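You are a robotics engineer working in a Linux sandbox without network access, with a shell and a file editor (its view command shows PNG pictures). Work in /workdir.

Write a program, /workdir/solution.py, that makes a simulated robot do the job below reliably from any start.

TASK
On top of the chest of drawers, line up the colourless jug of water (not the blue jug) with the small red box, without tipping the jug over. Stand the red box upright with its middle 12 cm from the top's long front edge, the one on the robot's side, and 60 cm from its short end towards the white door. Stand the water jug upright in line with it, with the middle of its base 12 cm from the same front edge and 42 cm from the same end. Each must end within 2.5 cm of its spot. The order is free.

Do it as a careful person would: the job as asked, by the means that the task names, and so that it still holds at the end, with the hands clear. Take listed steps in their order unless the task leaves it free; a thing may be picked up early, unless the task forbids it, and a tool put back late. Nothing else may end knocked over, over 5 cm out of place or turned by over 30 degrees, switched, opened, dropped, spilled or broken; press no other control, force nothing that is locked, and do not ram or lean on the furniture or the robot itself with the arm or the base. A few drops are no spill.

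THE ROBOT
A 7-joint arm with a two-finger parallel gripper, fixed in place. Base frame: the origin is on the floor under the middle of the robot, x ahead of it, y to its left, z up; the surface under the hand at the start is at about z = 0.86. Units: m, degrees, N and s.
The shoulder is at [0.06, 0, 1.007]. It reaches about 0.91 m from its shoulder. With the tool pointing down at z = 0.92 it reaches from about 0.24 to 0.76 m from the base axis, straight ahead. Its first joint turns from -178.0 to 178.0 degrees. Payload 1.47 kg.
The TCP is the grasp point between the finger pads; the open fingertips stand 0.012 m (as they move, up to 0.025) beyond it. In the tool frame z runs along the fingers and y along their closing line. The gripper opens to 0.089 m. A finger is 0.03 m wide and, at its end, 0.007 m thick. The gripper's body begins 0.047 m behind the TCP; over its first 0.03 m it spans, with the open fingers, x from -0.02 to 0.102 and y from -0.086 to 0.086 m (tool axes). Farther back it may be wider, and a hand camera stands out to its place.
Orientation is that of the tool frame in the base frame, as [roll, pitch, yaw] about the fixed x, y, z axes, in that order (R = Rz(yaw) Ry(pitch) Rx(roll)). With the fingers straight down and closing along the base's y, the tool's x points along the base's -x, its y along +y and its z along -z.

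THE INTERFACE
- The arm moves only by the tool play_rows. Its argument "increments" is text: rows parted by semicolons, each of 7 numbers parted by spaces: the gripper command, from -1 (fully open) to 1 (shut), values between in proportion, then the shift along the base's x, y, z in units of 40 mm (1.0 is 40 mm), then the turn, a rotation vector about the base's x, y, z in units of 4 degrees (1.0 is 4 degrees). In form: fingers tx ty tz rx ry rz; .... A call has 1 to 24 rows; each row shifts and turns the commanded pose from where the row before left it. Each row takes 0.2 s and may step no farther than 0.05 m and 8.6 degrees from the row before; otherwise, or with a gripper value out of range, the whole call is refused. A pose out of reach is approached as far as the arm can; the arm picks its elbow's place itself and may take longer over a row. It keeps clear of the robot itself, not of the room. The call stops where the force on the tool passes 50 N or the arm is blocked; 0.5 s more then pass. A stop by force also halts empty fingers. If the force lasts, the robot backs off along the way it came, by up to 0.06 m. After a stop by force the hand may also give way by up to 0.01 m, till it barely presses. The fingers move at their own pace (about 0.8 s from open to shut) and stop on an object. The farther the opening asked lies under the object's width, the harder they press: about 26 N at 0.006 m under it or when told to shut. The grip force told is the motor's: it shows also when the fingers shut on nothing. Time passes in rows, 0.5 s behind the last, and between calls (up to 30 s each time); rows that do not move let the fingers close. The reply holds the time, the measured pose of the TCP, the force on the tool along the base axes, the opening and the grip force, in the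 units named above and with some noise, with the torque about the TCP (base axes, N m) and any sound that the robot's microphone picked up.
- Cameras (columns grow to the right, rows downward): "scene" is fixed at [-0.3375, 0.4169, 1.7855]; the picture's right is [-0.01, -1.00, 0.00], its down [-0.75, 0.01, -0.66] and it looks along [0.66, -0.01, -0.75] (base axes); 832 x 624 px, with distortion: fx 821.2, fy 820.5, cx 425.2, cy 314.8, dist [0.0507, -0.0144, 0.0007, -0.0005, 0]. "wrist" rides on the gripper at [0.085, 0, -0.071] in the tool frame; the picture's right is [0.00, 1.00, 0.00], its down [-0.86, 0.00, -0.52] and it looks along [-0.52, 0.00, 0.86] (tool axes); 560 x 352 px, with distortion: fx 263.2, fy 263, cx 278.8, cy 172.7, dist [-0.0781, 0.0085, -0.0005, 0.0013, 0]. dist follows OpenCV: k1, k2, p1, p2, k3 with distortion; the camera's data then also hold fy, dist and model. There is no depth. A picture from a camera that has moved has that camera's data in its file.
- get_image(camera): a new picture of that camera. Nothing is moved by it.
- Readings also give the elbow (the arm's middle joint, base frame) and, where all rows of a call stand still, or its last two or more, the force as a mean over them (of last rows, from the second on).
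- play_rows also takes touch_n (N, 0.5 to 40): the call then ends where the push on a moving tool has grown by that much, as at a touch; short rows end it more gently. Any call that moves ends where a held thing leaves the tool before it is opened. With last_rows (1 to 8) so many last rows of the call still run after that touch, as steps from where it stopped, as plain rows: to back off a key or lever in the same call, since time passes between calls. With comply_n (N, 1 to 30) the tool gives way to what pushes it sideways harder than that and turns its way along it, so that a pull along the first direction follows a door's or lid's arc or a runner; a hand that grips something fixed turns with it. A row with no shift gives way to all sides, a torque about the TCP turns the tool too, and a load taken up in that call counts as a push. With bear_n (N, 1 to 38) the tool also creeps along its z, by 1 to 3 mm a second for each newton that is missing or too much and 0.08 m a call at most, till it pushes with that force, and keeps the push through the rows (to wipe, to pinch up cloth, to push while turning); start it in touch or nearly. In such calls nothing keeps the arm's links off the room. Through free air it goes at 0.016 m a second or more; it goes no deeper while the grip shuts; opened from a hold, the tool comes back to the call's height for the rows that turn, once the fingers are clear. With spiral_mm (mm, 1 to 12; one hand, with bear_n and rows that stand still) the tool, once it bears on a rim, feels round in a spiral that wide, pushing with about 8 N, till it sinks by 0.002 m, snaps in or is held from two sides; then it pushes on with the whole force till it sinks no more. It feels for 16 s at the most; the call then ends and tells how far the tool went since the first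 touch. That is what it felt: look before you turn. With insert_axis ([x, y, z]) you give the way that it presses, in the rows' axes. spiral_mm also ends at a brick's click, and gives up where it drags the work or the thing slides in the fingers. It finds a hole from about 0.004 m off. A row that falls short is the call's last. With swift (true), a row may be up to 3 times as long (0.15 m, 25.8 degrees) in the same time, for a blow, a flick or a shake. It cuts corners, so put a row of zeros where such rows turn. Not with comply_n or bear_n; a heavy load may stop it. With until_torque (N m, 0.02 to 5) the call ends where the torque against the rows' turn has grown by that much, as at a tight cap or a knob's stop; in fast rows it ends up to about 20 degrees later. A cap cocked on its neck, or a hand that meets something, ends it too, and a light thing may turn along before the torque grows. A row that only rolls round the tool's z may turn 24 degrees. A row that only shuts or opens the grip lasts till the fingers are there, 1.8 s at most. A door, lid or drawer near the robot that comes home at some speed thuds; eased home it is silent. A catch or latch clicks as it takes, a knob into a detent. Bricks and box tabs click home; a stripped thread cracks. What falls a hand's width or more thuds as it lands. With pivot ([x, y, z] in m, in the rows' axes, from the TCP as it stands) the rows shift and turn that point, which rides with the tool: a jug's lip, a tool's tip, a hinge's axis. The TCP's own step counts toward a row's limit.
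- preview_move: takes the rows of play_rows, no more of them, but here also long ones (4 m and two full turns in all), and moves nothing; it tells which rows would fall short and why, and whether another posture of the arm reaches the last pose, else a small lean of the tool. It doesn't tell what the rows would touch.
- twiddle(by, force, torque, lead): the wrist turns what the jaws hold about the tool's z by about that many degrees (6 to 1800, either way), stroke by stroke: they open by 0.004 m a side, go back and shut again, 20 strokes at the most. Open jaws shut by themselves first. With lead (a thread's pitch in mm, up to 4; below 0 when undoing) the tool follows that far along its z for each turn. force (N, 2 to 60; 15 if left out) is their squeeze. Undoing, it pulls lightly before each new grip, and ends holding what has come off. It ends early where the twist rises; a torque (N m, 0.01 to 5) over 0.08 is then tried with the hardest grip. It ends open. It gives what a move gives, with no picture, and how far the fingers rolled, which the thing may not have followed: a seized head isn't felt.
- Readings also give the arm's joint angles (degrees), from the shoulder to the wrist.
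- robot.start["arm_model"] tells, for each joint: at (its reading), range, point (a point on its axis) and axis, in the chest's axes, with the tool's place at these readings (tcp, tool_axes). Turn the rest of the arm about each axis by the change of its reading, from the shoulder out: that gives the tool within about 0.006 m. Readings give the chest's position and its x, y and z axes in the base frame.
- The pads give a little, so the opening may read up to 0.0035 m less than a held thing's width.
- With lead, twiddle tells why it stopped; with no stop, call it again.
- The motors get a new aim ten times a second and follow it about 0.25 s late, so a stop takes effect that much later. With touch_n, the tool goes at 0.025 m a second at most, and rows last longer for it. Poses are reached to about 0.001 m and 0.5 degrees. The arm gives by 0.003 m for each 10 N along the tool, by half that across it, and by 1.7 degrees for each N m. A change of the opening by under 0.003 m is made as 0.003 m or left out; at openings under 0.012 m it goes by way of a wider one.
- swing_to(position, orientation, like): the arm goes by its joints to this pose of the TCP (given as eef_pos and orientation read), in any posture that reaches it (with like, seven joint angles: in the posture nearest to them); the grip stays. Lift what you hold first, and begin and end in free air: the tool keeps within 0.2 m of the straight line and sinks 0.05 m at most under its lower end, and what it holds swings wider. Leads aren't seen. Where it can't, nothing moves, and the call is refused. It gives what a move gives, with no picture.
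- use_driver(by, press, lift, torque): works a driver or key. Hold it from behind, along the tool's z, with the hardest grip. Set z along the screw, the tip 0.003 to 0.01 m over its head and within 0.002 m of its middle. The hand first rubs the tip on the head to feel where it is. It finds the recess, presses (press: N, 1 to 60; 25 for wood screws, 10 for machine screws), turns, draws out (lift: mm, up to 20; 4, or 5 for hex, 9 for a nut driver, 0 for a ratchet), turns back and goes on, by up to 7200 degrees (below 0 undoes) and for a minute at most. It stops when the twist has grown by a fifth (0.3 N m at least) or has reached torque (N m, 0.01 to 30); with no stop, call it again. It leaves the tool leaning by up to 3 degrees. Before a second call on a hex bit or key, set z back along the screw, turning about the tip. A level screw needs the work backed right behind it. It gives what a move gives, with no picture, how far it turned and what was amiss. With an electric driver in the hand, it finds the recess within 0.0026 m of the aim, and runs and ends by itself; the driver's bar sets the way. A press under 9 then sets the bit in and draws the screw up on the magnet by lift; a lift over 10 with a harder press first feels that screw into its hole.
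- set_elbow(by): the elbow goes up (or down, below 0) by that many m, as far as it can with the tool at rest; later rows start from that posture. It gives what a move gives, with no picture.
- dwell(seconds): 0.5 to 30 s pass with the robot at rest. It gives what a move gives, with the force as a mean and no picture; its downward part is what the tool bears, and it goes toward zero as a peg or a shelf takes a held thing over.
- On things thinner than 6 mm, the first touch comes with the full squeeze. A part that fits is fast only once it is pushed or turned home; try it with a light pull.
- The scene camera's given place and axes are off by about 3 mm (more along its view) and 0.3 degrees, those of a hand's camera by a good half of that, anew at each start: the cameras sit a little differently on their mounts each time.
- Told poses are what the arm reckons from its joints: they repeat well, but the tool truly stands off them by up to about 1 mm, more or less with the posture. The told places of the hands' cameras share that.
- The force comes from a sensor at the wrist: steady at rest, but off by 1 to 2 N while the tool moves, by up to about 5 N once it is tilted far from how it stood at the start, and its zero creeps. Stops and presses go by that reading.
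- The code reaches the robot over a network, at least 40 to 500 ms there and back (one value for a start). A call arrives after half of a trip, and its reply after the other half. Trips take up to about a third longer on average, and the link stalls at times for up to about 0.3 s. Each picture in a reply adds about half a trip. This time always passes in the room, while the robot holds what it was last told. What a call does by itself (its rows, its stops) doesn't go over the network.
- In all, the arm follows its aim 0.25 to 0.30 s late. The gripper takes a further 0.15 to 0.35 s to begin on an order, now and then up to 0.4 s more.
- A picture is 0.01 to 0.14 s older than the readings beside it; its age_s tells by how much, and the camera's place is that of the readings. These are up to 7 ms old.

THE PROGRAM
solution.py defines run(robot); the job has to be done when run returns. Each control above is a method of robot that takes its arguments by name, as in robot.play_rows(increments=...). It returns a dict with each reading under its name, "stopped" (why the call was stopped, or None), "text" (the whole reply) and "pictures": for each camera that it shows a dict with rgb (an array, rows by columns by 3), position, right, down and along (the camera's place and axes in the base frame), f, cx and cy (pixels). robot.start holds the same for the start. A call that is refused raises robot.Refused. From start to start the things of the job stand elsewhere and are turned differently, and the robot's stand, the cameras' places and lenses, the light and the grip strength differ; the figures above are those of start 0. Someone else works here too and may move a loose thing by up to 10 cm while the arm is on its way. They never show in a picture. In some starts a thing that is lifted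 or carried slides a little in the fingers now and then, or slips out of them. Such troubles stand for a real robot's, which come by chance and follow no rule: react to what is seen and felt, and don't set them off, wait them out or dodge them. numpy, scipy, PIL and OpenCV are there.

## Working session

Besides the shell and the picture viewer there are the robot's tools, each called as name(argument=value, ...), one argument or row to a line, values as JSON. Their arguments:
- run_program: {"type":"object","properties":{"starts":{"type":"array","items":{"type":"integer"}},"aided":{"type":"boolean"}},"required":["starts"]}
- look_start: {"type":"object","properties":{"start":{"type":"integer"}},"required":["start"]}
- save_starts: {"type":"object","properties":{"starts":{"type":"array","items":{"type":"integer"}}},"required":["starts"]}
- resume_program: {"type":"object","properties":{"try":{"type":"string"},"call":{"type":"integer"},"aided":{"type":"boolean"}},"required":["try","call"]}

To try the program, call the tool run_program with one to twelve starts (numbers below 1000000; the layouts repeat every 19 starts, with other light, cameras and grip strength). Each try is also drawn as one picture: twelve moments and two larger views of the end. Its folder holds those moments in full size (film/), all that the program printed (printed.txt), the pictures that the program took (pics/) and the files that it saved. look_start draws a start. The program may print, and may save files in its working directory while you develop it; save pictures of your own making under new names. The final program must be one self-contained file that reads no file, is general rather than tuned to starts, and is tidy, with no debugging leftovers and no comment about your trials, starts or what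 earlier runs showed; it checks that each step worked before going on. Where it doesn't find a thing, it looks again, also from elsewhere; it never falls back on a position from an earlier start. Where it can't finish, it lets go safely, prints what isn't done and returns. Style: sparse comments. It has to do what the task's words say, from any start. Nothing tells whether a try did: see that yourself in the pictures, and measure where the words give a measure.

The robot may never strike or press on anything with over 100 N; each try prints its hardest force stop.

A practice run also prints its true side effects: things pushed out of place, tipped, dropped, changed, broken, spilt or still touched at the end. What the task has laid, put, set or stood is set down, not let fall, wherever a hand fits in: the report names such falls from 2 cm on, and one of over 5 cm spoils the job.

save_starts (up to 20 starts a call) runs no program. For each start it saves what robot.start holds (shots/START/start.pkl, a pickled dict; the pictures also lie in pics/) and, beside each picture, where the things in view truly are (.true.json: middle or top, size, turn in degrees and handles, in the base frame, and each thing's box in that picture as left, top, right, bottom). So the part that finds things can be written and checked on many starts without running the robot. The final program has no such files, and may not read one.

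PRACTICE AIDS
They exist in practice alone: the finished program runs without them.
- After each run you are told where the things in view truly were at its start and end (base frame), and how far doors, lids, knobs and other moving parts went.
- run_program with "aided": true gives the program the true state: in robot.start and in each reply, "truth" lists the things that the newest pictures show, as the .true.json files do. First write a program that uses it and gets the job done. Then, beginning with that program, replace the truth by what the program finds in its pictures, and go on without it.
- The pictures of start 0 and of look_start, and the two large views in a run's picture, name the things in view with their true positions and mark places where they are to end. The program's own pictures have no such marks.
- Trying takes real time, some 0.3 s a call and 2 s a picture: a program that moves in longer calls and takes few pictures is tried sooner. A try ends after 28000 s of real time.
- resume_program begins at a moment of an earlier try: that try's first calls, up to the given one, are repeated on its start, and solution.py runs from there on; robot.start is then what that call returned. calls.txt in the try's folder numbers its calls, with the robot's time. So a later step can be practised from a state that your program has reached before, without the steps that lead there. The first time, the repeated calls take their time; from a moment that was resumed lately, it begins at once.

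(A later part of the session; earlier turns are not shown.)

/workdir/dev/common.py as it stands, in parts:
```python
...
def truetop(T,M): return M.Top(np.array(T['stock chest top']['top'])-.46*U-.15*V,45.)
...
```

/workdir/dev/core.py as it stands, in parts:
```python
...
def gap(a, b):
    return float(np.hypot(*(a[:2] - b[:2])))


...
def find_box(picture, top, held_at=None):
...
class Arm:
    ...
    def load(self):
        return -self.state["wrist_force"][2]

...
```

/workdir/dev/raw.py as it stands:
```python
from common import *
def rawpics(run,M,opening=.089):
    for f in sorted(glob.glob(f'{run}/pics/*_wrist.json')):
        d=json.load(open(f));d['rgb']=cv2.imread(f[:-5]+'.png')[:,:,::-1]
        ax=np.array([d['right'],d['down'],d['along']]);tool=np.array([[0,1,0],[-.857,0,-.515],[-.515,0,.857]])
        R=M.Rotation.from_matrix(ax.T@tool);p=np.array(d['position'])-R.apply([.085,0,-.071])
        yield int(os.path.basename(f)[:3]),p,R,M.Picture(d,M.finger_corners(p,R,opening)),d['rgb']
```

View /workdir/dev/z.png

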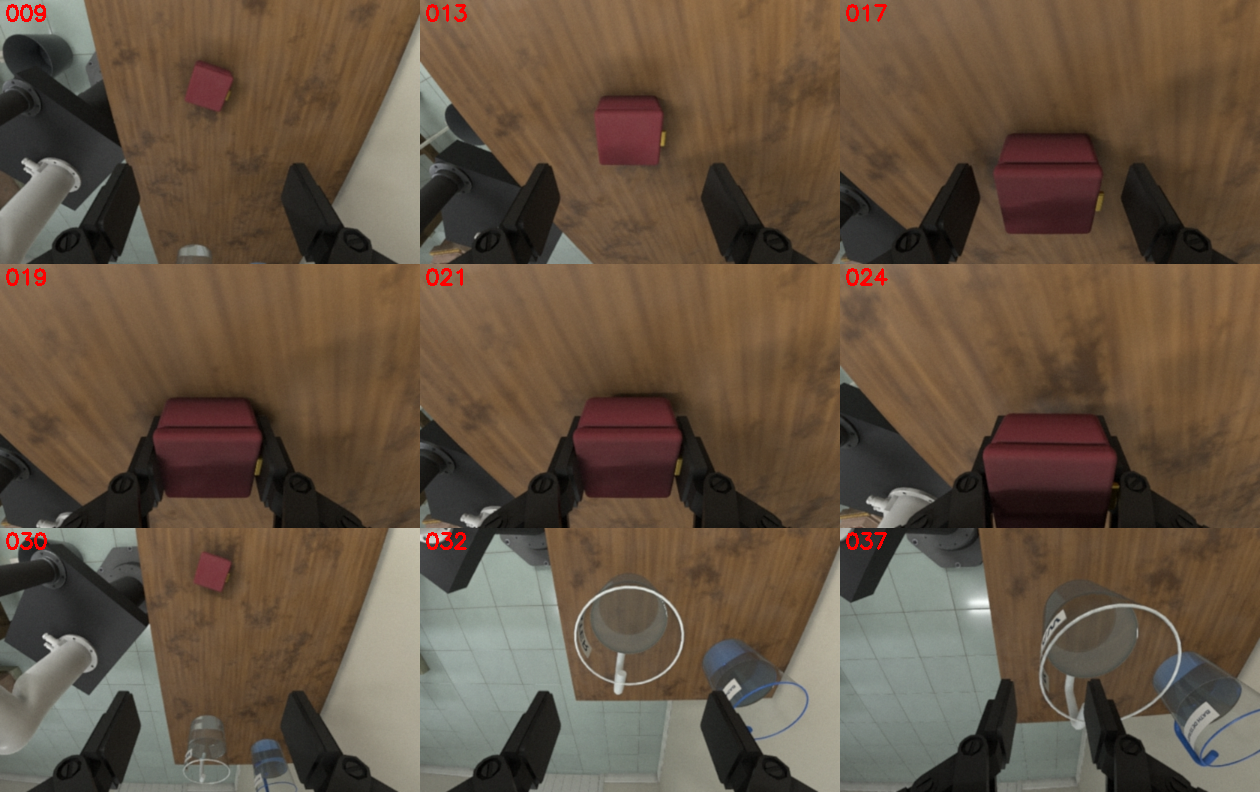

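View /workdir/runs/025_start999983/film.png

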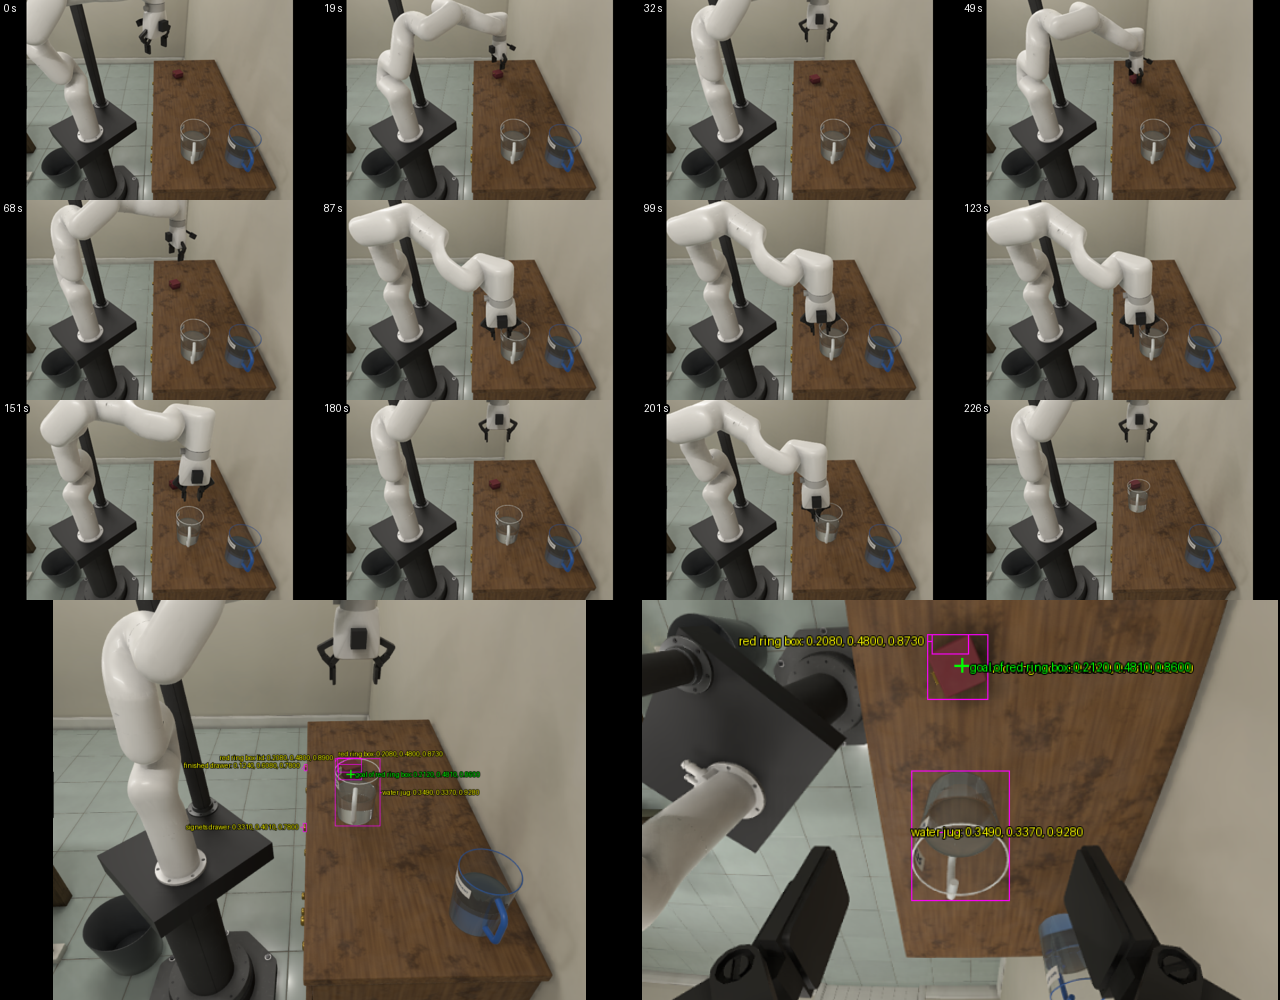

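```bash
cd /workdir/dev; cat > t_moved.py <<'E'
from raw import *
import core as M
for run in sorted(glob.glob('../runs/02[45]*')):
    L=[l for l in open(run+'/printed.txt') if l.startswith('Moving')]
    if not any('no longer' in l or 'between' in l for l in L): continue
    _,T=load(int(run.split('start')[1])%19);top=truetop(T,M);P=[]
    for n,p,R,pic,rgb in rawpics(run,M):
        if abs(p[2]-1.06)<.015:
            b=M.find_box(pic,top)
            if b is not None and M.gap(b.base,p)<.04: P.append(b.base)
    print(run[8:],len(L),'box moved by %.3f'%M.gap(P[0],P[1]) if len(P)>1 else P)
E
python3 t_moved.py; cd /workdir; cmp solution.py dev/good_v3.py && echo final-is-v3; grep -n "#" solution.py; grep -n -E "open\(|pickle|truth|import " solution.py; wc -l solution.py
```

```text
024_start5026 1 [array([0.1578, 0.6256, 0.86  ])]
024_start5028 1 box moved by 0.057
024_start5031 1 box moved by 0.055
025_start123456 1 box moved by 0.061
025_start5032 1 [array([0.1553, 0.6129, 0.86  ])]
025_start5034 1 box moved by 0.091
025_start5037 1 box moved by 0.077
025_start5039 1 box moved by 0.097
025_start5040 1 box moved by 0.073
025_start70001 1 box moved by 0.098
025_start999983 4 box moved by 0.059
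final-is-v3
12:SPOTS = {BOX: (0.60, 0.12), JUG: (0.42, 0.12)}  # from the door end, from the front edge
20:MAX_TWIST = 50  # of the upper arm; with more, the joints may run into their limits
26:CREEP, LEG = 0.025, 0.10  # speed near things, and the way between two looks at a held thing
28:VIEWS = ((0, 0), (0, 0), (0.09, -180), (0, -45), (0, -90), (0, 0))  # shift towards the door end, turn
29:SURVEY = ((0.14, 0.28, 0.0), (0.38, 0.33, 10.0), (0.62, 0.32, 20.0))  # from the door end, height, pitch
35:TOLERANCES = (0.006, 0.012, 0.018)  # after no, one and more complete placings
66:        # Seen from the chest's front, the white door is on the right.
2:from collections import Counter
3:from contextlib import suppress
4:from dataclasses import dataclass
6:import cv2
7:import numpy as np
8:from scipy.optimize import least_squares
9:from scipy.spatial.transform import Rotation
826 solution.py
```

```bash
cd /workdir/dev; cat > t_moved2.py <<'E'
from raw import *
import core as M
for run in ('../runs/024_start5026','../runs/025_start5032'):
    _,T=load(int(run.split('start')[1])%19);top=truetop(T,M);print(run,T['red ring box']['centre'])
    for n,p,R,pic,rgb in list(rawpics(run,M))[3:10]:
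        b=M.find_box(pic,top);print('  ',n,p.round(3),b and b.base.round(3))
E
python3 t_moved2.py
```

```text
../runs/024_start5026 [0.159, 0.624, 0.873]
   8 [0.22  0.586 1.175] [0.157 0.626 0.86 ]
   12 [0.157 0.622 1.065] [0.158 0.626 0.86 ]
   17 [0.157 0.626 0.952] [0.185 0.689 0.86 ]
   22 [0.236 0.526 1.165] None
   25 [0.172 0.62  1.064] [0.188 0.701 0.86 ]
   30 [0.187 0.7   0.955] [0.19  0.699 0.86 ]
   34 [0.19  0.701 0.894] [0.19  0.699 0.86 ]
../runs/025_start5032 [0.159, 0.611, 0.873]
   8 [0.226 0.579 1.181] [0.155 0.612 0.86 ]
   12 [0.155 0.613 1.062] [0.155 0.613 0.86 ]
   16 [0.155 0.613 0.948] [0.197 0.646 0.86 ]
   20 [0.234 0.525 1.162] None
   22 [0.19  0.615 1.061] [0.215 0.666 0.86 ]
   27 [0.215 0.666 0.951] [0.214 0.662 0.86 ]
   31 [0.214 0.662 0.892] [0.214 0.662 0.86 ]
```

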